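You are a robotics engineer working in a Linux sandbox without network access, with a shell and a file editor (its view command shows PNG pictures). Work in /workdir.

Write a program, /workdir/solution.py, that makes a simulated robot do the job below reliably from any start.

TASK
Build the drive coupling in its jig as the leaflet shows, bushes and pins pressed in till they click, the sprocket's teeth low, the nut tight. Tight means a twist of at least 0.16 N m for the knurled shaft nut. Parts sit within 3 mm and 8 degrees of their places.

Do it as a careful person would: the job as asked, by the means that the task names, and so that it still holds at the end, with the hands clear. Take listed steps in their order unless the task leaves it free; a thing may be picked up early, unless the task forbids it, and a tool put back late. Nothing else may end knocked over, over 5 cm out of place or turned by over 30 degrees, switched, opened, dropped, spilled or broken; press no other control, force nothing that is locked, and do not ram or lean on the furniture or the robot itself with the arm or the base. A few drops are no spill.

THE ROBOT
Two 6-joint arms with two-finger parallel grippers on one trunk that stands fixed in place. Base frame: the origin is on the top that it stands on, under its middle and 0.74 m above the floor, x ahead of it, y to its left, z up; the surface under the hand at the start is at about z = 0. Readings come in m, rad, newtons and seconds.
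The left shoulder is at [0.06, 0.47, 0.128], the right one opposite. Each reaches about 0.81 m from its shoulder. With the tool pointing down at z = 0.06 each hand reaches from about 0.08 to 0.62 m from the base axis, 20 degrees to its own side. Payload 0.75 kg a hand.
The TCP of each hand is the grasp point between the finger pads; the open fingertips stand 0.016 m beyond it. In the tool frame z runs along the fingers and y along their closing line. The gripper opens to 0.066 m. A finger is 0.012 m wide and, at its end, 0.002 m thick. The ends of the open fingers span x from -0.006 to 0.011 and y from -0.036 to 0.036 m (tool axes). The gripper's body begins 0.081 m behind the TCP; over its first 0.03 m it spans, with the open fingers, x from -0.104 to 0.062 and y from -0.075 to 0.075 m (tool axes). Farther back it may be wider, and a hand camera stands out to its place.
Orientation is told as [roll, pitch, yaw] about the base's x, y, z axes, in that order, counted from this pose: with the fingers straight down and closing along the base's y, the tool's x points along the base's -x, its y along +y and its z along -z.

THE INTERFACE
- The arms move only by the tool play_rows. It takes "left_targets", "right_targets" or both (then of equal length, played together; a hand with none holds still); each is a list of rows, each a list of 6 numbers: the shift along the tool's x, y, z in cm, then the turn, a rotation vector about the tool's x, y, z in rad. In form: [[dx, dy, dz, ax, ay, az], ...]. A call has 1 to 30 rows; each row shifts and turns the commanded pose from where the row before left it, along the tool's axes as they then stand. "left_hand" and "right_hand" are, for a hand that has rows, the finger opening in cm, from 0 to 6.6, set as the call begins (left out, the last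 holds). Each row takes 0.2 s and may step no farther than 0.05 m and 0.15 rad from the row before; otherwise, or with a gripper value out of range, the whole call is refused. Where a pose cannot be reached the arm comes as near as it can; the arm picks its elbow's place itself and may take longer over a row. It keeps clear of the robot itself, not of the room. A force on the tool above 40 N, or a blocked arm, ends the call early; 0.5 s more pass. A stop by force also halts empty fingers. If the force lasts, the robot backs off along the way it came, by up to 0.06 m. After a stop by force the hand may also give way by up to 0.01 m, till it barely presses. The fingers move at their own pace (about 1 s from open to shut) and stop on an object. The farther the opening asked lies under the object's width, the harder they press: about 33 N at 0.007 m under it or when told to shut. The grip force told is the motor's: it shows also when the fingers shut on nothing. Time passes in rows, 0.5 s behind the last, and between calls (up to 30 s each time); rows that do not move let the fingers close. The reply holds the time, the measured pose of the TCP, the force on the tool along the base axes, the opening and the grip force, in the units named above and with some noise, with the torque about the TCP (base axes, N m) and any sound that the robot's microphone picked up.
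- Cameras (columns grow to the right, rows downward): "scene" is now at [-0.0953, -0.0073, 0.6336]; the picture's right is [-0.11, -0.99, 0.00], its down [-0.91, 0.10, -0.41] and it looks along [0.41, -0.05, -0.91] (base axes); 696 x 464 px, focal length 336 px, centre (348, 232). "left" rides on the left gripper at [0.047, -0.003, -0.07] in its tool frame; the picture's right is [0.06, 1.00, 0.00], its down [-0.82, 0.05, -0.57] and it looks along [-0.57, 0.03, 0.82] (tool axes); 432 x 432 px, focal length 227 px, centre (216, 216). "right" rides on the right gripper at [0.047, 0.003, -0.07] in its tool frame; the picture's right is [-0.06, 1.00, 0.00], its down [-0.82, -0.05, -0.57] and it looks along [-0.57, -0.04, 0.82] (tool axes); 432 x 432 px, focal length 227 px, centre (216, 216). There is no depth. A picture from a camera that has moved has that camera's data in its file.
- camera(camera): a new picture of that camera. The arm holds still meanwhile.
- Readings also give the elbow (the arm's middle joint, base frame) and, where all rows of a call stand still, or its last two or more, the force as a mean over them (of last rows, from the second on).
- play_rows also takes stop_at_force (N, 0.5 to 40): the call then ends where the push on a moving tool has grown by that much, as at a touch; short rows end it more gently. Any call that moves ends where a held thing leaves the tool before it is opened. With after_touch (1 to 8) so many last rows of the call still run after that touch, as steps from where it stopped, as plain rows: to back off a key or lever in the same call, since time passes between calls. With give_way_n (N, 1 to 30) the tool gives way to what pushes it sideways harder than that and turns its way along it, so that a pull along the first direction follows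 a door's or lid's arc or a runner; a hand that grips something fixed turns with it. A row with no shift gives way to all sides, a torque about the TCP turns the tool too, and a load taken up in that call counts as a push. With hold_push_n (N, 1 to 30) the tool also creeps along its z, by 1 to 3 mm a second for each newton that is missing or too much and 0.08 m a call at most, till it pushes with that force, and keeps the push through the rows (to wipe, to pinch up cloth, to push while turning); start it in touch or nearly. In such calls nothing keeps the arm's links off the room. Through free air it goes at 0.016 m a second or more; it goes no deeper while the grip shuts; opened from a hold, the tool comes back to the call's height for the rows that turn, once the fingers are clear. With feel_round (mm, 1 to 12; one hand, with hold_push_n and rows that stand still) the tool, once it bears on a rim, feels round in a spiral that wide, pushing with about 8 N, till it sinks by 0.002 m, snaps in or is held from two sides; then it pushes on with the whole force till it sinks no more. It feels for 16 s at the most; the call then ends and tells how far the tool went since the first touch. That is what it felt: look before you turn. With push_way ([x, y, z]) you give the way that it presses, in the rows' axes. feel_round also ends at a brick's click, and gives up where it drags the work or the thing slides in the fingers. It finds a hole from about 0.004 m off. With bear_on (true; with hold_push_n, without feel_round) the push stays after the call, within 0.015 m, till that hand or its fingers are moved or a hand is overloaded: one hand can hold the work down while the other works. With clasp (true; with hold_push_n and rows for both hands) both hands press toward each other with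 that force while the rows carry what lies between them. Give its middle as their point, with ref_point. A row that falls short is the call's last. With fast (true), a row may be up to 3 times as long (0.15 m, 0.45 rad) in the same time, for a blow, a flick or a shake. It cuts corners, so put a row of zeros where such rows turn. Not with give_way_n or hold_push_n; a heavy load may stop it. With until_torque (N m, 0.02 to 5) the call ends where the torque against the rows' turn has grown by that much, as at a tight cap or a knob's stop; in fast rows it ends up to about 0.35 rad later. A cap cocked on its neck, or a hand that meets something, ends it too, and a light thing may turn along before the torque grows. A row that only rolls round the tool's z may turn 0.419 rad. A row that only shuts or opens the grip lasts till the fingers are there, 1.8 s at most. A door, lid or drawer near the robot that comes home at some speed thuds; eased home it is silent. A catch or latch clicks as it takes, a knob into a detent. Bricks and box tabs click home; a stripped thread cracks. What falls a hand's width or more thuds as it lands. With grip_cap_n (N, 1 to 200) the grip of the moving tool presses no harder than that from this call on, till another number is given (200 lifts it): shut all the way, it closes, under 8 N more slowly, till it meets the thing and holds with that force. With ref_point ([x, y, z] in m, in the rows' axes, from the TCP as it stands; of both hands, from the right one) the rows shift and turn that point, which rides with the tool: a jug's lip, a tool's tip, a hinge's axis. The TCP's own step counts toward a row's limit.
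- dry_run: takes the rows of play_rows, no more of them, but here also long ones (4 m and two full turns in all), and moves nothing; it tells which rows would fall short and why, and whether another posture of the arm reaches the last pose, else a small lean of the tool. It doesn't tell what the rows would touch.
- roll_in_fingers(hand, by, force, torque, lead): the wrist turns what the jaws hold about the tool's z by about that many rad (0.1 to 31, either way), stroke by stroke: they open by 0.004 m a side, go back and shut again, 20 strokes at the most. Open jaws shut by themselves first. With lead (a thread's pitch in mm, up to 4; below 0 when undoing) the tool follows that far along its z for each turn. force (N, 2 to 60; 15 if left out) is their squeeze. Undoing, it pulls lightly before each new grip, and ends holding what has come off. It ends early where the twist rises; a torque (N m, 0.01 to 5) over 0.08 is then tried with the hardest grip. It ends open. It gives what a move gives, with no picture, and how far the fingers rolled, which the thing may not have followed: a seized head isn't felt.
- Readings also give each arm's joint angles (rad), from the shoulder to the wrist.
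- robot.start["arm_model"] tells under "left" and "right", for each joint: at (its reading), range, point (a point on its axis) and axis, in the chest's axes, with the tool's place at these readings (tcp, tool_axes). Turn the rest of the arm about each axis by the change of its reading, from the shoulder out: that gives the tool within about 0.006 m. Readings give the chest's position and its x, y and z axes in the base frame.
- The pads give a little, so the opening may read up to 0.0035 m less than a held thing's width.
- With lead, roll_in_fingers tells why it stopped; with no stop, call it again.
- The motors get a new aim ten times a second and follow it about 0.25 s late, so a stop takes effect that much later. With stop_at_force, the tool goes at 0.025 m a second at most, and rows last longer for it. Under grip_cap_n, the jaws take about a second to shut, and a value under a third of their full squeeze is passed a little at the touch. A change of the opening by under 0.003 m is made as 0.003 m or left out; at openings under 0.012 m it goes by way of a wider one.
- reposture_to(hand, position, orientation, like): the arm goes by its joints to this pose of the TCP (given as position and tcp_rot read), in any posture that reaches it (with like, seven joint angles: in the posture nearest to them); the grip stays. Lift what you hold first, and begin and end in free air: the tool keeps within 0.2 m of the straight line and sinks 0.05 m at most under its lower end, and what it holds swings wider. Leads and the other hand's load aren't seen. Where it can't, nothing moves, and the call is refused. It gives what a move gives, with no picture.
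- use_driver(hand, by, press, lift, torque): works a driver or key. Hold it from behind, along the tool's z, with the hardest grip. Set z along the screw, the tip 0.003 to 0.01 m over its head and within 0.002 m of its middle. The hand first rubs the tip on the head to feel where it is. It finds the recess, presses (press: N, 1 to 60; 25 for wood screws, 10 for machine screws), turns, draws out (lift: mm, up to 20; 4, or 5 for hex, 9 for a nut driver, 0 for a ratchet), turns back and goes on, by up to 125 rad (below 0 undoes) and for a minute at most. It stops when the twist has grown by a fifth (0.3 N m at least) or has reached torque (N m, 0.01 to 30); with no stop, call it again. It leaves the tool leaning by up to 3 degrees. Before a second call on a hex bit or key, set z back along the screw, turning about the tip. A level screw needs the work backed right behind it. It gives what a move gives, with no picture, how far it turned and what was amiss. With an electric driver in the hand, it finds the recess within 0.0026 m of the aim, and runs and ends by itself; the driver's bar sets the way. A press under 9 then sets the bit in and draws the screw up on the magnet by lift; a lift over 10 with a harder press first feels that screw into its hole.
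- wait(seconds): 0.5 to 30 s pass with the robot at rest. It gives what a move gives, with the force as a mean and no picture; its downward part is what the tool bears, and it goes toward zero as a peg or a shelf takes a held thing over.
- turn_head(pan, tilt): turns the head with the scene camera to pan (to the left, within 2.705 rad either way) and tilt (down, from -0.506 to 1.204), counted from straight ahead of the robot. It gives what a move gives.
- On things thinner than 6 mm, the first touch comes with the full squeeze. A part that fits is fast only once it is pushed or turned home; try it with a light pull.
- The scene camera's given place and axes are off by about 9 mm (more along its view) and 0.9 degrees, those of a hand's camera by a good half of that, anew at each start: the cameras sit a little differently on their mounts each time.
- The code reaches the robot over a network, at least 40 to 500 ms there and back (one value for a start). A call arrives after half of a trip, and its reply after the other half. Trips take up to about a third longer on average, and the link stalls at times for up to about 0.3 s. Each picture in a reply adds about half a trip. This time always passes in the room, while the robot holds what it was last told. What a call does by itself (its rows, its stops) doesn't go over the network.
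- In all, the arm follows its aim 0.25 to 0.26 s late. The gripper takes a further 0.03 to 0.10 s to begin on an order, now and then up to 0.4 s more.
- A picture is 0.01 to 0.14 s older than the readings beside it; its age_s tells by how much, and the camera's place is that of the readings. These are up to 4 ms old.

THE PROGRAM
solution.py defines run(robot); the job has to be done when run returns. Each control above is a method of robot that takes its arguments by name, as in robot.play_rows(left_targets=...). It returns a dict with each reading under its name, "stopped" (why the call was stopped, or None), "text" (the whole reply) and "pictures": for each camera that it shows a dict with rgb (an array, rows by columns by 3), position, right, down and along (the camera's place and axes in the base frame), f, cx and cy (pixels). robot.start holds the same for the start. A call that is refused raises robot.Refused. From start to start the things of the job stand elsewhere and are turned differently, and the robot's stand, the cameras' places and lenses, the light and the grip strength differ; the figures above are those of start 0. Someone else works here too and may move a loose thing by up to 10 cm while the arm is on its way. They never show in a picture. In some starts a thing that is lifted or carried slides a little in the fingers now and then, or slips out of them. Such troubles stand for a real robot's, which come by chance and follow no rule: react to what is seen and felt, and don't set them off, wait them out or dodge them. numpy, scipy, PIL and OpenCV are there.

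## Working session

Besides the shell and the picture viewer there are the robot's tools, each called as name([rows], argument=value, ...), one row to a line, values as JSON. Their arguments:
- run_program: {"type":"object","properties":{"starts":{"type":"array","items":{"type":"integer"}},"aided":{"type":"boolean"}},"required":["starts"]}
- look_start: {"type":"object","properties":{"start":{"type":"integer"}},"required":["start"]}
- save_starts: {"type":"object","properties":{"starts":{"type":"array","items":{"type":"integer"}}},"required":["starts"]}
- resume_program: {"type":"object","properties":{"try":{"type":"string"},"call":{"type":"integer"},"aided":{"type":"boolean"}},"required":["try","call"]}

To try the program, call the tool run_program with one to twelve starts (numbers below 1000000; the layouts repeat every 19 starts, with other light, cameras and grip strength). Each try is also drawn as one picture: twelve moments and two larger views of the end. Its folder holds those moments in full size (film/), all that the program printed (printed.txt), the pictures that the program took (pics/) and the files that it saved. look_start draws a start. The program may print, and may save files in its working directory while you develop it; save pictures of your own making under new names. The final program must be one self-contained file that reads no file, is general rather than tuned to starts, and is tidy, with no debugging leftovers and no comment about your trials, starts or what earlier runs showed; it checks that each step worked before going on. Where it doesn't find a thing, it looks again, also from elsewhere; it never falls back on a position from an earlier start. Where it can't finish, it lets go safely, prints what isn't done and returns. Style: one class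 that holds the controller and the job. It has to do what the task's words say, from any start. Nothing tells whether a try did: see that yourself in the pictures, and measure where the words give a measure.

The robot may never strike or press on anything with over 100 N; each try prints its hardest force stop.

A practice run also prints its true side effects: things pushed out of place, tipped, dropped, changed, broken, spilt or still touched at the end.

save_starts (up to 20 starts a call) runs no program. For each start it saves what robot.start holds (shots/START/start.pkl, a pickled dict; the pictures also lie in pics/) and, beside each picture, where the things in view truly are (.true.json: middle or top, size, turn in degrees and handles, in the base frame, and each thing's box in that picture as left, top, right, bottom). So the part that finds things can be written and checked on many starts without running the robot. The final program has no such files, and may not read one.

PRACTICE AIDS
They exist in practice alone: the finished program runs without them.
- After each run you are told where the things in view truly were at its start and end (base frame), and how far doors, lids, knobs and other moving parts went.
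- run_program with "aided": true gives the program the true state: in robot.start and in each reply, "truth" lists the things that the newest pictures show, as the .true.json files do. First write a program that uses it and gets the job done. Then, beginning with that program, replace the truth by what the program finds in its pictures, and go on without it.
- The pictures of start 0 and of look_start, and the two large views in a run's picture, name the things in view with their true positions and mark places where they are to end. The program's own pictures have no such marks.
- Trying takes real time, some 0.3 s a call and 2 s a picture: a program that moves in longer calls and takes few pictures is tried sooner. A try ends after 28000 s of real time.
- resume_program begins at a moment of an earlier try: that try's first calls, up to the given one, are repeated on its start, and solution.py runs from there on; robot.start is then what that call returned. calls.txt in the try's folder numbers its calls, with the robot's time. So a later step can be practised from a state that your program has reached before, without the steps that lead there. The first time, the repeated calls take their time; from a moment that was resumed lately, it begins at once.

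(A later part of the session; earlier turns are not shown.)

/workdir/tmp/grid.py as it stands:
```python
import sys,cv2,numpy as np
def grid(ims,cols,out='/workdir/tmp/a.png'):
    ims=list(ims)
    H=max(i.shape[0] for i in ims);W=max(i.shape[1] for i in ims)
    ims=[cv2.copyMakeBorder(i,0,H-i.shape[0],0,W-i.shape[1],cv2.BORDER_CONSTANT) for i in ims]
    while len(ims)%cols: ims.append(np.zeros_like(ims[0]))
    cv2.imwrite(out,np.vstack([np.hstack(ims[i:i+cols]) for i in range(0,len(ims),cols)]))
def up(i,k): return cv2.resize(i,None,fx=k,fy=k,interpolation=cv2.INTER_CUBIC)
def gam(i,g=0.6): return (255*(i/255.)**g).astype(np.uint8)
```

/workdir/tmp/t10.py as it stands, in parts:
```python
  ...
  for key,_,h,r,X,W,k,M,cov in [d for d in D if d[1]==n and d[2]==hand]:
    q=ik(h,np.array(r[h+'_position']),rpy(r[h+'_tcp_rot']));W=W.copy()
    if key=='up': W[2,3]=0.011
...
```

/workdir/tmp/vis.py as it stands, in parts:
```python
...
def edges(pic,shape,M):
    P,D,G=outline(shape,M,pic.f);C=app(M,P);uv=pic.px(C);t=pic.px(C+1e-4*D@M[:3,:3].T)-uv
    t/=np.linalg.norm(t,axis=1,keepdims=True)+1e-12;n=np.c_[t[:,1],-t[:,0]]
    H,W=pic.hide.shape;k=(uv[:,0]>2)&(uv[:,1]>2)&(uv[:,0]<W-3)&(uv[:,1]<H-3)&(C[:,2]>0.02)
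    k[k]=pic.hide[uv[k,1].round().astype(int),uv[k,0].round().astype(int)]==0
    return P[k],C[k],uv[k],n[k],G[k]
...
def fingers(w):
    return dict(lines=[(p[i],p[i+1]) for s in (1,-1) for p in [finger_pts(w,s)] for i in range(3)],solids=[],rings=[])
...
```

View /workdir/tmp/a.png

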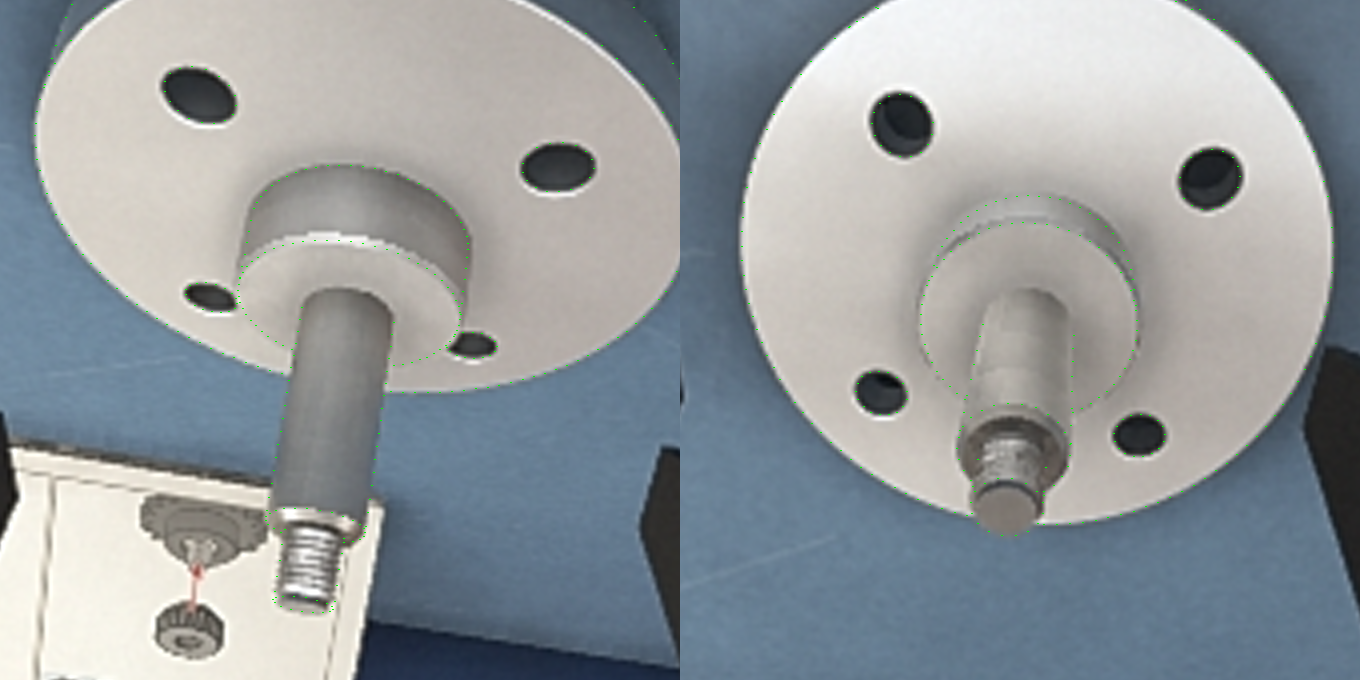

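```bash
cd /workdir; mkdir -p src; cat > src/a_head.py <<'E'
"""Build the drive coupling in its jig, in the leaflet's order.

The arms' joint errors and the hand cameras' mounts are calibrated on the lower hub and on
the fingers. Every part is then found, measured and checked by fitting its outline to pictures.
Poses are 4x4 matrices; lengths are in metres and angles in radians unless noted.
"""
from collections import namedtuple
from types import SimpleNamespace

import cv2
import numpy as np
from scipy.optimize import least_squares
from scipy.spatial.transform import Rotation

MM = 1e-3
DEG = np.pi / 180
UP = np.array([0.0, 0.0, 1.0])
HANDS = ("left", "right")


# ---------------------------------------------------------------- poses

def pose(position=(0, 0, 0), rotation=None):
    matrix = np.eye(4)
    matrix[:3, 3] = position
    if rotation is not None:
        matrix[:3, :3] = rotation
    return matrix


def shift(x=0.0, y=0.0, z=0.0):
    return pose((x, y, z))


def turn_y(angle):
    c, s = np.cos(angle), np.sin(angle)
    return np.array([[c, 0, s, 0], [0, 1, 0, 0], [-s, 0, c, 0], [0, 0, 0, 1.0]])


def turn_z(angle):
    c, s = np.cos(angle), np.sin(angle)
    return np.array([[c, -s, 0, 0], [s, c, 0, 0], [0, 0, 1, 0], [0, 0, 0, 1.0]])


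def inverse(matrix):
    return pose(-matrix[:3, :3].T @ matrix[:3, 3], matrix[:3, :3].T)


def carry(matrix, points):
    return np.asarray(points) @ matrix[:3, :3].T + matrix[:3, 3]


def from_twist(twist):
    return pose(twist[:3], cv2.Rodrigues(np.array(twist[3:], float))[0])


def to_twist(matrix):
    return np.r_[matrix[:3, 3], Rotation.from_matrix(matrix[:3, :3]).as_rotvec()]


def heading(vector):
    return float(np.arctan2(vector[1], vector[0]))


def wrap(angle, period=2 * np.pi):
    return (angle + period / 2) % period - period / 2


def flat_gap(a, b):
    """Horizontal distance between two poses."""
    return float(np.hypot(*(a[:2, 3] - b[:2, 3])))


def lean(a, b):
    """Angle between the z axes of two poses."""
    return float(np.arccos(np.clip(a[:3, 2] @ b[:3, 2], -1, 1)))


def swing(a, b):
    """The least rotation that takes direction a to direction b."""
    axis = np.cross(a, b)
    size = np.linalg.norm(axis)
    return from_twist(np.r_[0, 0, 0, axis * np.arctan2(size, np.dot(a, b)) / max(size, 1e-12)])


E
cat > src/b_parts.py <<'E'
# ---------------------------------------------------------------- parts

# A shape is a set of upright cylinders, plus circles drawn on their faces and straight edges.
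# A cylinder's `edges` name those that show in a picture: t(op), b(ottom), s(ides).
Solid = namedtuple("Solid", "radius bottom top edges x y")
Circle = namedtuple("Circle", "radius z x y facing")
Shape = namedtuple("Shape", "solids circles lines", defaults=((), ()))


def solid(radius, bottom, top, edges="tbs", at=(0, 0)):
    return Solid(radius * MM, bottom * MM, top * MM, edges, at[0] * MM, at[1] * MM)


def circle(radius, z, at=(0, 0), facing=1):
    return Circle(radius * MM, z * MM, at[0] * MM, at[1] * MM, facing)


def raised(shape, z, at=(0, 0)):
    """The shape moved by so many millimetres."""
    dx, dy, dz = at[0] * MM, at[1] * MM, z * MM
    return Shape(
        tuple(s._replace(bottom=s.bottom + dz, top=s.top + dz, x=s.x + dx, y=s.y + dy) for s in shape.solids),
        tuple(c._replace(z=c.z + dz, x=c.x + dx, y=c.y + dy) for c in shape.circles))


def height(shape):
    return max(s.top for s in shape.solids)


def radius(shape):
    return max(s.radius for s in shape.solids)


HOLES = [(38 * np.cos(a), 38 * np.sin(a)) for a in np.pi / 4 + np.arange(4) * np.pi / 2]
HUB_FACE = 60 * MM

# The lower hub's origin is on its face; every other part's is under its foot.
SHAPES = {
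    "lower hub": Shape((solid(54.9, -18, 0, "t"), solid(14.7, 0, 14.8, "t")),
                       tuple(circle(10.1, 0, at) for at in HOLES)),
    "upper hub": Shape((solid(55, 0, 12, "t"), solid(19, 12, 25.8), solid(8, 25.8, 65.2, "ts"),
                        solid(4.7, 65.2, 78, "ts")), tuple(circle(5.2, 12, at) for at in HOLES)),
    "ring": Shape((solid(22, 0, 9),), (circle(15.3, 9), circle(15.3, 0, facing=-1))),
    "bush": Shape((solid(10, 0, 16.5), solid(12, 16.5, 24.5)), (circle(5, 24.5), circle(5, 0, facing=-1))),
    "pin": Shape((solid(5, 0, 34), solid(8.5, 34, 47))),
    "bearing": Shape((solid(17.5, 0, 11),), tuple(circle(r, z, facing=facing) for r in (8.3, 11, 15)
                                                  for z, facing in ((11, 1), (0, -1)))),
    "collar": Shape((solid(12.5, 0, 14),), (circle(8.3, 14), circle(8.3, 0, facing=-1))),
    "sprocket": Shape((solid(23, 0, 4, ""), solid(14, 4, 16)), (circle(8.3, 16), circle(8.3, 0, facing=-1))),
    "nut": Shape((solid(10, 0, 4), solid(14, 4, 16)), (circle(5, 16), circle(5, 0, facing=-1))),
}
LOOSE = tuple(kind for kind in SHAPES if kind != "lower hub")
JIG = Shape((solid(62, -60, -50), solid(55, -18, 0), solid(15, 0, 15))
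            + tuple(solid(20, -60, -50, at=(x, y)) for x in (-44, 44) for y in (-54, 54)))

# How each part can rest on the bench: its pose over the spot under its middle. A part that
# lies points its top along x.
def standing(kind, inverted=False):
    return shift(z=height(SHAPES[kind])) @ turn_y(np.pi) if inverted else np.eye(4)


def lying(kind, slope, middle):
    return shift(z=middle * MM) @ turn_y(np.pi / 2 - slope * DEG) @ shift(z=-height(SHAPES[kind]) / 2)


STANCES = {kind: {"upright": standing(kind)} for kind in LOOSE}
STANCES["pin"] = {"lying": lying("pin", 6, 7.3)}

# Corners of a finger's silhouette, from its outer edge round the tip to its inner edge; y
# counts from the pad.
FINGER = np.array([[13.3, 15.5, -15], [7.6, 0.28, 16], [-2.27, -0.08, 14.9], [-15.3, 3.6, -20]]) * MM


def finger_corners(opening):
    return [(FINGER + [0, opening / 2, 0]) * [1, side, 1] for side in (1, -1)]


def finger_shape(opening):
    return Shape((), lines=tuple((c[i], c[i + 1]) for c in finger_corners(opening) for i in range(3)))


E
cat > src/c_vision.py <<'E'
# ---------------------------------------------------------------- pictures

BENCH_RGB = np.array([92.0, 112.0, 134.0], np.float32)
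Fit = namedtuple("Fit", "pose quality covariance")


def told_pose(picture):
    left, _, right = np.linalg.svd(np.array([picture["right"], picture["down"], picture["along"]]).T)
    return pose(picture["position"], left @ right)


def make_view(picture, camera_pose):
    """A picture with its camera's pose, its gradients and a mask of what is hidden in it."""
    rgb = np.asarray(picture["rgb"], np.float32)
    smooth = cv2.GaussianBlur((rgb / 255) ** 0.8, (0, 0), 0.7)
    return SimpleNamespace(
        rgb=rgb, pose=camera_pose, f=picture["f"], centre=np.array([picture["cx"], picture["cy"]]) - 0.5,
        gx=cv2.Sobel(smooth, cv2.CV_32F, 1, 0) / 8, gy=cv2.Sobel(smooth, cv2.CV_32F, 0, 1) / 8,
        hidden=np.zeros(rgb.shape[:2], bool))


def project(view, points):
    local = carry(inverse(view.pose), points)
    return view.centre + view.f * local[..., :2] / np.maximum(local[..., 2:], 5 * MM)


def rays(view, pixels):
    pixels = np.asarray(pixels, float)
    return np.concatenate([(pixels - view.centre) / view.f, np.ones_like(pixels[..., :1])], -1) @ view.pose[:3, :3].T


def on_level(view, pixels, z):
    """Where the pixels' rays meet the level z."""
    ray = rays(view, pixels)
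    return view.pose[:3, 3] + ray * (z - view.pose[2, 3]) / np.minimum(ray[..., 2:], -1e-3)


def in_sight(view, pixels):
    rows, columns = view.hidden.shape
    u, v = np.round(pixels).astype(int).T
    seen = (u > 2) & (v > 2) & (u < columns - 3) & (v < rows - 3)
    seen[seen] = ~view.hidden[v[seen], u[seen]]
    return seen


def sample(image, pixels):
    pixels = np.asarray(pixels, np.float32)
    return cv2.remap(image, pixels[..., 0], pixels[..., 1], cv2.INTER_LINEAR, borderMode=cv2.BORDER_CONSTANT)


def paint(view, polygons, grow=0):
    canvas = np.zeros(view.hidden.shape, np.uint8)
    for polygon in polygons:
        corners = np.round(np.clip(polygon, -3000, 3000) * 8).astype(np.int32)
        cv2.fillConvexPoly(canvas, cv2.convexHull(corners), 1, shift=3)
    if grow:
        canvas = cv2.dilate(canvas, np.ones((2 * grow + 1,) * 2, np.uint8))
    return canvas > 0


def silhouette(view, shape, place, grow=0):
    angles = np.arange(24) * np.pi / 12
    polygons = []
    for s in shape.solids:
        rim = np.c_[s.x + s.radius * np.cos(angles), s.y + s.radius * np.sin(angles)]
        points = carry(place, np.vstack([np.c_[rim, np.full(24, z)] for z in (s.bottom, s.top)]))
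        points = points[carry(inverse(view.pose), points)[:, 2] > 5 * MM]
        if len(points) > 2:
            polygons.append(project(view, points))
    return paint(view, polygons, grow)


def finger_silhouette(view, tool, opening):
    polygons = []
    for corners in finger_corners(opening):
        outer, front, back, inner = project(view, carry(tool, corners))
        ends = [a + (b - a) * 900 / np.linalg.norm(b - a) for a, b in ((front, outer), (back, inner))]
        polygons.append(np.array([ends[0], front, back, ends[1]]))
    return paint(view, polygons, grow=2)


def unobscured(points, eye, solids):
    """Which of the points no cylinder hides from the eye."""
    sight, free, skin = eye - points, np.ones(len(points), bool), 0.2 * MM
    a = (sight[:, :2] ** 2).sum(1) + 1e-12
    rise = np.where(abs(sight[:, 2]) < 1e-9, 1e-9, sight[:, 2])
    for s in solids:
        offset = points[:, :2] - (s.x, s.y)
        b = (offset * sight[:, :2]).sum(1)
        root = np.sqrt(np.maximum(b * b - a * ((offset ** 2).sum(1) - (s.radius - skin) ** 2), 0))
        low, high = (s.bottom + skin - points[:, 2]) / rise, (s.top - skin - points[:, 2]) / rise
        enter = np.maximum(np.maximum((-b - root) / a, np.minimum(low, high)), 0)
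        leave = np.minimum((-b + root) / a, np.maximum(low, high))
        free &= leave <= enter
    return free


def outline(shape, eye, focal):
    """Points and tangents of the edges seen from the eye, all in the shape's frame."""
    density = focal / max(np.linalg.norm(eye), 0.05) / 2.5
    points, tangents = [np.zeros((0, 3))], [np.zeros((0, 3))]

    def add_circle(size, centre, near_side_only=False):
        count = int(np.clip(2 * np.pi * size * density, 16, 120))
        angles = np.arange(count) * 2 * np.pi / count
        outward = np.c_[np.cos(angles), np.sin(angles), 0 * angles]
        if near_side_only:
            outward = outward[outward @ (eye - centre) > size]
        points.append(centre + size * outward)
        tangents.append(np.cross(UP, outward))

    def add_line(start, end, count):
        points.append(start + np.linspace(0.06, 0.94, count)[:, None] * (end - start))
        tangents.append(np.tile((end - start) / np.linalg.norm(end - start), (count, 1)))

    for s in shape.solids:
        if "t" in s.edges:
            add_circle(s.radius, np.array([s.x, s.y, s.top]), eye[2] < s.top)
        if "b" in s.edges:
            add_circle(s.radius, np.array([s.x, s.y, s.bottom]), eye[2] > s.bottom)
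        toward = eye[:2] - (s.x, s.y)
        distance = np.hypot(*toward)
        if "s" in s.edges and distance > 1.2 * s.radius:
            count = int(max(2, (s.top - s.bottom) * density * distance / np.linalg.norm(eye)))
            for side in (1, -1):
                angle = heading(toward) + side * np.arccos(s.radius / distance)
                foot = np.array([s.x + s.radius * np.cos(angle), s.y + s.radius * np.sin(angle), s.bottom])
                add_line(foot, foot + (s.top - s.bottom) * UP, count)
    for c in shape.circles:
        if (eye[2] - c.z) * c.facing > 0:
            add_circle(c.radius, np.array([c.x, c.y, c.z]))
    for start, end in shape.lines:
        add_line(start, end, int(np.linalg.norm(end - start) / MM))
    points, tangents = np.vstack(points), np.vstack(tangents)
    free = unobscured(points, eye, shape.solids)
    return points[free], tangents[free]


def visible_edges(view, shape, place):
    """The outline's points that the picture shows, with their pixels and normals."""
    points, tangents = outline(shape, (inverse(place) @ view.pose)[:3, 3], view.f)
    pixels = project(view, carry(place, points))
    along = project(view, carry(place, points + 0.1 * MM * tangents)) - pixels
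    normals = along[:, ::-1] * [1, -1] / (np.linalg.norm(along, axis=1, keepdims=True) + 1e-12)
    seen = in_sight(view, pixels)
    return points[seen], pixels[seen], normals[seen]


def edge_strength(view, pixels, normals):
    """The colour gradient across and along each edge, at a row of pixels for each."""
    gx, gy = sample(view.gx, pixels), sample(view.gy, pixels)
    nx, ny = normals[:, None, :1], normals[:, None, 1:]
    return np.linalg.norm(gx * nx + gy * ny, axis=2), np.linalg.norm(gx * ny - gy * nx, axis=2)


def slide_outline(view, shape, place, reach):
    """Slide the outline up to `reach` pixels over the picture; give its best score and the pose there."""
    points, pixels, normals = visible_edges(view, shape, place)
    if len(points) < 12:
        return 0.0, place
    steps = np.arange(-reach, reach + 0.1, 1.5)
    offsets = np.stack(np.meshgrid(steps, steps), -1).reshape(-1, 2)
    stride = 1 + len(points) // 120
    across, along = edge_strength(view, pixels[::stride, None] + offsets, normals[::stride])
    scores = (np.maximum(across - along, 0) / (across + 0.03)).mean(0)
    middle, eye = pixels.mean(0), pose(view.pose[:3, 3])
    turn = swing(rays(view, middle), rays(view, middle + offsets[scores.argmax()]))
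    return float(scores.max()), eye @ turn @ inverse(eye) @ place


def fit_outline(view, shape, place, doubt, prior=None, spans=(5, 4, 3, 2, 2, 1.5, 1.5)):
    """Refine a pose on the picture's edges. `doubt` is the prior's spread along and about its own axes."""
    prior = place if prior is None else prior
    pull = np.diag(1 / np.asarray(doubt, float) ** 2)
    for span in spans:
        points, pixels, normals = visible_edges(view, shape, place)
        if len(points) < 12:
            return Fit(place, 0.0, np.linalg.inv(pull))
        steps = np.arange(-span - 0.5, span + 0.6, 0.5)
        across, along = edge_strength(view, pixels[:, None] + steps[:, None] * normals[:, None], normals)
        inner = across[:, 1:-1]
        peaks = inner * (inner >= across[:, :-2]) * (inner > across[:, 2:]) * (inner > 1.5 * along[:, 1:-1])
        index, best = np.arange(len(points)), (peaks * np.exp(-0.5 * (steps[1:-1] / span) ** 2)).argmax(1)
        before, peak, after = (across[index, best + k] for k in range(3))
        trust = (peaks.max(1) > 0) * peak ** 2 / (peak ** 2 + 0.012 ** 2)
        miss = steps[best + 1] + np.clip(0.25 * (before - after) / np.minimum(before - 2 * peak + after, -1e-9), -1, 1)
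        relative = inverse(view.pose) @ place
        local = carry(relative, points)
        slope = np.c_[normals, -(normals * local[:, :2]).sum(1) / local[:, 2]] * (view.f / local[:, 2:])
        slope = slope @ relative[:3, :3]
        jacobian = np.c_[slope, np.cross(points, slope)]
        home, step = to_twist(inverse(place) @ prior), np.zeros(6)
        for _ in range(4):
            weight = trust / (1 + ((miss - jacobian @ step) / (0.3 * span)) ** 2)
            normal_matrix = jacobian.T @ (jacobian * weight[:, None]) + pull
            step = np.linalg.solve(normal_matrix, jacobian.T @ (weight * miss) + pull @ home)
        place = place @ from_twist(step)
    quality = float(np.mean(trust * (abs(miss - jacobian @ step) < 1)))
    return Fit(place, quality, np.linalg.inv(normal_matrix))


def classify_pixels(view):
    """Masks of what stands out from the blue bench, and of its colours, evened for light and cast."""
    rgb = cv2.GaussianBlur(view.rgb, (0, 0), 0.6)
    rows, columns = view.hidden.shape
    spots = on_level(view, np.stack(np.meshgrid(np.arange(columns), np.arange(rows)), -1), 0.0)
    within = (spots[..., 0] > -0.2) & (spots[..., 0] < 0.75) & (abs(spots[..., 1]) < 0.7) & ~view.hidden
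    tint = (rgb[..., 0] - rgb[..., 2]) / (rgb[..., 0] + rgb[..., 2] + 6)
    usual = np.percentile(tint[within], 25) if within.any() else 0.0
    bare = (within & (abs(tint - usual) < 0.06)).astype(np.float32)[..., None]
    size = int(np.clip(0.06 * view.f / view.pose[2, 3], 15, 60)) | 1
    total = np.dstack([rgb * bare, bare])
    total = cv2.blur(cv2.blur(total, (size, size)), (size, size)) + 0.01 * total.mean((0, 1)) + 1e-6
    red, green, blue = np.moveaxis(rgb * BENCH_RGB * total[..., 3:] / total[..., :3], -1, 0)
    warmth, light = (red - blue) / (red + blue + 6), (red + green + blue) / BENCH_RGB.sum()
    ruddy = (red - green) / (red + green + 6)
    thing = within & ((warmth > -0.085) | (light < 0.3) | (light > 1.4))
    return SimpleNamespace(thing=thing, bare=within & ~thing, spots=spots, warmth=warmth, light=light, ruddy=ruddy)


E
cat > tmp/t12.py <<'E'
import pickle,sys,json,numpy as np
for f in 'a_head b_parts c_vision'.split(): exec(open(f'/workdir/src/{f}.py').read())
sys.path.insert(0,'/workdir/tmp')
from grid import *
np.set_printoptions(precision=2,suppress=True,linewidth=200)
F={};ims=[]
for n in range(38):
  d=pickle.load(open(f'shots/{n}/start.pkl','rb'))
  for c in ('scene','left','right'):
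    p=d['pictures'][c];v=make_view(p,told_pose(p))
    if c!='scene':
        tool=pose(d[c+'_position'],Rotation.from_euler('xyz',d[c+'_tcp_rot']).as_matrix())@turn_y(np.pi)
        v.hidden=cv2.dilate(finger_silhouette(v,tool,.066).astype(np.uint8),np.ones((25,25)))>0
    k=classify_pixels(v)
    if n in (9,11,12,16) and c!='right':
        im=p['rgb'][...,::-1].copy();im[k.thing]=im[k.thing]//2+np.uint8([0,127,0]);ims.append(im[:432,130:562] if c=='scene' else im)
    for t in json.load(open(f'shots/{n}/pics/000_{c}.true.json'))['things']:
        if 'box' not in t: continue
        b=t['box'];s=np.s_[max(b[1]-1,0):b[3]+2,max(b[0]-1,0):b[2]+2];m=k.thing[s]
        if v.hidden[s].any() or m.sum()<8 or min(b)<3 or b[2]>v.hidden.shape[1]-4: continue
        dist=np.linalg.norm(np.array(t['centre'])-p['position']);ray=(np.array(t['centre'])-p['position'])@p['along']
        F.setdefault((t['name'],c=='scene'),[]).append([m.sum()*(ray/p['f']*1e3)**2*ray/dist]+[np.percentile(a[s][m],q) for a,q in((k.light,60),(k.warmth,60),(k.ruddy,60),(k.ruddy,90))])
for key in sorted(F):
    a=np.array(F[key]);print(key,len(a),*[np.percentile(a[:,j],[3,50,97]) if j else np.percentile(a[:,j],[3,50,97]).round() for j in range(5)])
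grid(ims,4)
E
python3 tmp/t12.py
```

```text
('ball bearing', False) 21 [ 737.  930. 1100.] [1.09 1.26 1.86] [0.01 0.1  0.14] [0.03 0.09 0.12] [0.14 0.21 0.29]
('ball bearing', True) 38 [ 911. 1026. 1178.] [1.12 1.24 1.55] [0.01 0.08 0.1 ] [0.02 0.08 0.1 ] [0.08 0.15 0.22]
('brass distance collar', False) 28 [589. 645. 786.] [0.91 0.99 1.26] [0.17 0.36 0.42] [-0.    0.1   0.11] [0.05 0.12 0.16]
('brass distance collar', True) 36 [674. 733. 903.] [0.8  0.93 1.03] [0.11 0.29 0.34] [0.03 0.08 0.1 ] [0.08 0.13 0.19]
('bronze thrust ring', False) 12 [1029. 1221. 1378.] [0.93 1.04 1.31] [0.35 0.39 0.41] [0.17 0.18 0.19] [0.19 0.2  0.23]
('bronze thrust ring', True) 38 [1323. 1495. 1660.] [0.87 0.96 1.14] [0.21 0.28 0.35] [0.09 0.15 0.17] [0.12 0.18 0.21]
('chain sprocket', False) 15 [1228. 1390. 1651.] [0.35 0.67 0.71] [-0.06 -0.05 -0.02] [-0.02 -0.02  0.  ] [-0.02 -0.01  0.02]
('chain sprocket', True) 38 [1114. 1330. 1467.] [0.28 0.46 0.66] [-0.05 -0.04 -0.01] [-0.02 -0.01  0.01] [-0.01  0.    0.03]
('drive pin', False) 89 [389. 483. 632.] [1.27 1.66 1.94] [-0.05 -0.02  0.01] [-0.03 -0.01  0.01] [-0.01 -0.    0.02]
('drive pin', True) 150 [356. 500. 735.] [1.19 1.54 1.83] [-0.06 -0.02  0.01] [-0.03 -0.01  0.01] [-0.02  0.    0.02]
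('ear defenders', False) 1 [14432. 14432. 14432.] [1.15 1.15 1.15] [0.13 0.13 0.13] [0.01 0.01 0.01] [0.04 0.04 0.04]
('ear defenders', True) 2 [13281. 13924. 14568.] [1.07 1.11 1.15] [0.28 0.31 0.33] [0.04 0.05 0.06] [0.07 0.08 0.08]
('knurled shaft nut', False) 21 [548. 645. 764.] [1.17 1.85 2.32] [-0.08 -0.02  0.02] [-0.04 -0.01  0.01] [-0.02 -0.    0.02]
('knurled shaft nut', True) 38 [532. 636. 910.] [1.21 1.5  1.93] [-0.06 -0.01  0.01] [-0.03 -0.    0.01] [-0.02  0.01  0.02]
('leaflet', True) 7 [61601. 79948. 89559.] [1.72 1.83 2.03] [0.02 0.03 0.03] [0.   0.01 0.01] [0.01 0.02 0.02]
('lower coupling hub', False) 13 [ 9169. 10118. 13074.] [2.13 2.33 2.5 ] [-0.04 -0.03 -0.02] [-0.02 -0.01 -0.  ] [-0.01 -0.    0.  ]
('lower coupling hub', True) 33 [10019. 10565. 11557.] [1.64 1.83 2.13] [-0.02 -0.01  0.  ] [-0.01  0.    0.01] [0.   0.01 0.01]
('parts bin', True) 1 [54929. 54929. 54929.] [0.68 0.68 0.68] [0.57 0.57 0.57] [0.54 0.54 0.54] [0.58 0.58 0.58]
('pin block', False) 6 [ 8542.  9766. 11214.] [1.45 1.5  1.55] [0.19 0.22 0.22] [0.07 0.08 0.08] [0.08 0.1  0.1 ]
('pin block', True) 29 [11141. 11693. 12693.] [1.2  1.26 1.37] [0.25 0.27 0.28] [0.09 0.1  0.1 ] [0.11 0.12 0.12]
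('rubber bush', False) 61 [332. 416. 526.] [0.38 0.46 0.51] [-0.03 -0.01  0.  ] [-0.02 -0.    0.01] [-0.01  0.01  0.05]
('rubber bush', True) 151 [320. 400. 526.] [0.28 0.4  0.47] [-0.03 -0.02  0.  ] [-0.02 -0.    0.01] [-0.    0.02  0.05]
('upper coupling hub', False) 7 [5500. 7427. 8658.] [1.7  2.27 2.29] [-0.05 -0.02 -0.01] [-0.03 -0.01 -0.  ] [-0.01 -0.    0.  ]
('upper coupling hub', True) 38 [6710. 7370. 8478.] [1.47 1.66 2.16] [-0.02  0.01  0.03] [-0.01  0.01  0.02] [-0.    0.01  0.03]
```

```bash
cd /workdir; ls; ls src tmp runs; cat src/a_head.py src/b_parts.py
```

```text
pics
runs
shots
solution.py
src
start0
tmp
runs:
002_start1
003_start0
004_start0
005_start0
006_start0
006_start2
006_start4
007_start0
007_start2
007_start4

src:
a_head.py
b_parts.py
c_vision.py

tmp:
a.png
b.png
base.py
base2.py
bundle.py
cal0.pkl
cal1.pkl
cal2.pkl
grid.py
kin.py
m0.png
m12.png
m18.png
m6.png
mont.py
t1.py
t10.py
t11.py
t12.py
t2.py
t3.py
t4.py
t5.py
t6.py
t7.py
t8.py
t9.py
vis.py
"""Build the drive coupling in its jig, in the leaflet's order.

The arms' joint errors and the hand cameras' mounts are calibrated on the lower hub and on
the fingers. Every part is then found, measured and checked by fitting its outline to pictures.
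Poses are 4x4 matrices; lengths are in metres and angles in radians unless noted.
"""
from collections import namedtuple
from types import SimpleNamespace

import cv2
import numpy as np
from scipy.optimize import least_squares
from scipy.spatial.transform import Rotation

MM = 1e-3
DEG = np.pi / 180
UP = np.array([0.0, 0.0, 1.0])
HANDS = ("left", "right")


# ---------------------------------------------------------------- poses

def pose(position=(0, 0, 0), rotation=None):
    matrix = np.eye(4)
    matrix[:3, 3] = position
    if rotation is not None:
        matrix[:3, :3] = rotation
    return matrix


def shift(x=0.0, y=0.0, z=0.0):
    return pose((x, y, z))


def turn_y(angle):
    c, s = np.cos(angle), np.sin(angle)
    return np.array([[c, 0, s, 0], [0, 1, 0, 0], [-s, 0, c, 0], [0, 0, 0, 1.0]])


def turn_z(angle):
    c, s = np.cos(angle), np.sin(angle)
    return np.array([[c, -s, 0, 0], [s, c, 0, 0], [0, 0, 1, 0], [0, 0, 0, 1.0]])


def inverse(matrix):
    return pose(-matrix[:3, :3].T @ matrix[:3, 3], matrix[:3, :3].T)


def carry(matrix, points):
    return np.asarray(points) @ matrix[:3, :3].T + matrix[:3, 3]


def from_twist(twist):
    return pose(twist[:3], cv2.Rodrigues(np.array(twist[3:], float))[0])


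def to_twist(matrix):
    return np.r_[matrix[:3, 3], Rotation.from_matrix(matrix[:3, :3]).as_rotvec()]


def heading(vector):
    return float(np.arctan2(vector[1], vector[0]))


def wrap(angle, period=2 * np.pi):
    return (angle + period / 2) % period - period / 2


def flat_gap(a, b):
    """Horizontal distance between two poses."""
    return float(np.hypot(*(a[:2, 3] - b[:2, 3])))


def lean(a, b):
    """Angle between the z axes of two poses."""
    return float(np.arccos(np.clip(a[:3, 2] @ b[:3, 2], -1, 1)))


def swing(a, b):
    """The least rotation that takes direction a to direction b."""
    axis = np.cross(a, b)
    size = np.linalg.norm(axis)
    return from_twist(np.r_[0, 0, 0, axis * np.arctan2(size, np.dot(a, b)) / max(size, 1e-12)])


# ---------------------------------------------------------------- parts

# A shape is a set of upright cylinders, plus circles drawn on their faces and straight edges.
# A cylinder's `edges` name those that show in a picture: t(op), b(ottom), s(ides).
Solid = namedtuple("Solid", "radius bottom top edges x y")
Circle = namedtuple("Circle", "radius z x y facing")
Shape = namedtuple("Shape", "solids circles lines", defaults=((), ()))


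def solid(radius, bottom, top, edges="tbs", at=(0, 0)):
    return Solid(radius * MM, bottom * MM, top * MM, edges, at[0] * MM, at[1] * MM)


def circle(radius, z, at=(0, 0), facing=1):
    return Circle(radius * MM, z * MM, at[0] * MM, at[1] * MM, facing)


def raised(shape, z, at=(0, 0)):
    """The shape moved by so many millimetres."""
    dx, dy, dz = at[0] * MM, at[1] * MM, z * MM
    return Shape(
        tuple(s._replace(bottom=s.bottom + dz, top=s.top + dz, x=s.x + dx, y=s.y + dy) for s in shape.solids),
        tuple(c._replace(z=c.z + dz, x=c.x + dx, y=c.y + dy) for c in shape.circles))


def height(shape):
    return max(s.top for s in shape.solids)


def radius(shape):
    return max(s.radius for s in shape.solids)


HOLES = [(38 * np.cos(a), 38 * np.sin(a)) for a in np.pi / 4 + np.arange(4) * np.pi / 2]
HUB_FACE = 60 * MM

# The lower hub's origin is on its face; every other part's is under its foot.
SHAPES = {
    "lower hub": Shape((solid(54.9, -18, 0, "t"), solid(14.7, 0, 14.8, "t")),
                       tuple(circle(10.1, 0, at) for at in HOLES)),
    "upper hub": Shape((solid(55, 0, 12, "t"), solid(19, 12, 25.8), solid(8, 25.8, 65.2, "ts"),
                        solid(4.7, 65.2, 78, "ts")), tuple(circle(5.2, 12, at) for at in HOLES)),
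    "ring": Shape((solid(22, 0, 9),), (circle(15.3, 9), circle(15.3, 0, facing=-1))),
    "bush": Shape((solid(10, 0, 16.5), solid(12, 16.5, 24.5)), (circle(5, 24.5), circle(5, 0, facing=-1))),
    "pin": Shape((solid(5, 0, 34), solid(8.5, 34, 47))),
    "bearing": Shape((solid(17.5, 0, 11),), tuple(circle(r, z, facing=facing) for r in (8.3, 11, 15)
                                                  for z, facing in ((11, 1), (0, -1)))),
    "collar": Shape((solid(12.5, 0, 14),), (circle(8.3, 14), circle(8.3, 0, facing=-1))),
    "sprocket": Shape((solid(23, 0, 4, ""), solid(14, 4, 16)), (circle(8.3, 16), circle(8.3, 0, facing=-1))),
    "nut": Shape((solid(10, 0, 4), solid(14, 4, 16)), (circle(5, 16), circle(5, 0, facing=-1))),
}
LOOSE = tuple(kind for kind in SHAPES if kind != "lower hub")
JIG = Shape((solid(62, -60, -50), solid(55, -18, 0), solid(15, 0, 15))
            + tuple(solid(20, -60, -50, at=(x, y)) for x in (-44, 44) for y in (-54, 54)))

# How each part can rest on the bench: its pose over the spot under its middle. A part that
# lies points its top along x.
def standing(kind, inverted=False):
    return shift(z=height(SHAPES[kind])) @ turn_y(np.pi) if inverted else np.eye(4)


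def lying(kind, slope, middle):
    return shift(z=middle * MM) @ turn_y(np.pi / 2 - slope * DEG) @ shift(z=-height(SHAPES[kind]) / 2)


STANCES = {kind: {"upright": standing(kind)} for kind in LOOSE}
STANCES["pin"] = {"lying": lying("pin", 6, 7.3)}

# Corners of a finger's silhouette, from its outer edge round the tip to its inner edge; y
# counts from the pad.
FINGER = np.array([[13.3, 15.5, -15], [7.6, 0.28, 16], [-2.27, -0.08, 14.9], [-15.3, 3.6, -20]]) * MM


def finger_corners(opening):
    return [(FINGER + [0, opening / 2, 0]) * [1, side, 1] for side in (1, -1)]


def finger_shape(opening):
    return Shape((), lines=tuple((c[i], c[i + 1]) for c in finger_corners(opening) for i in range(3)))
```

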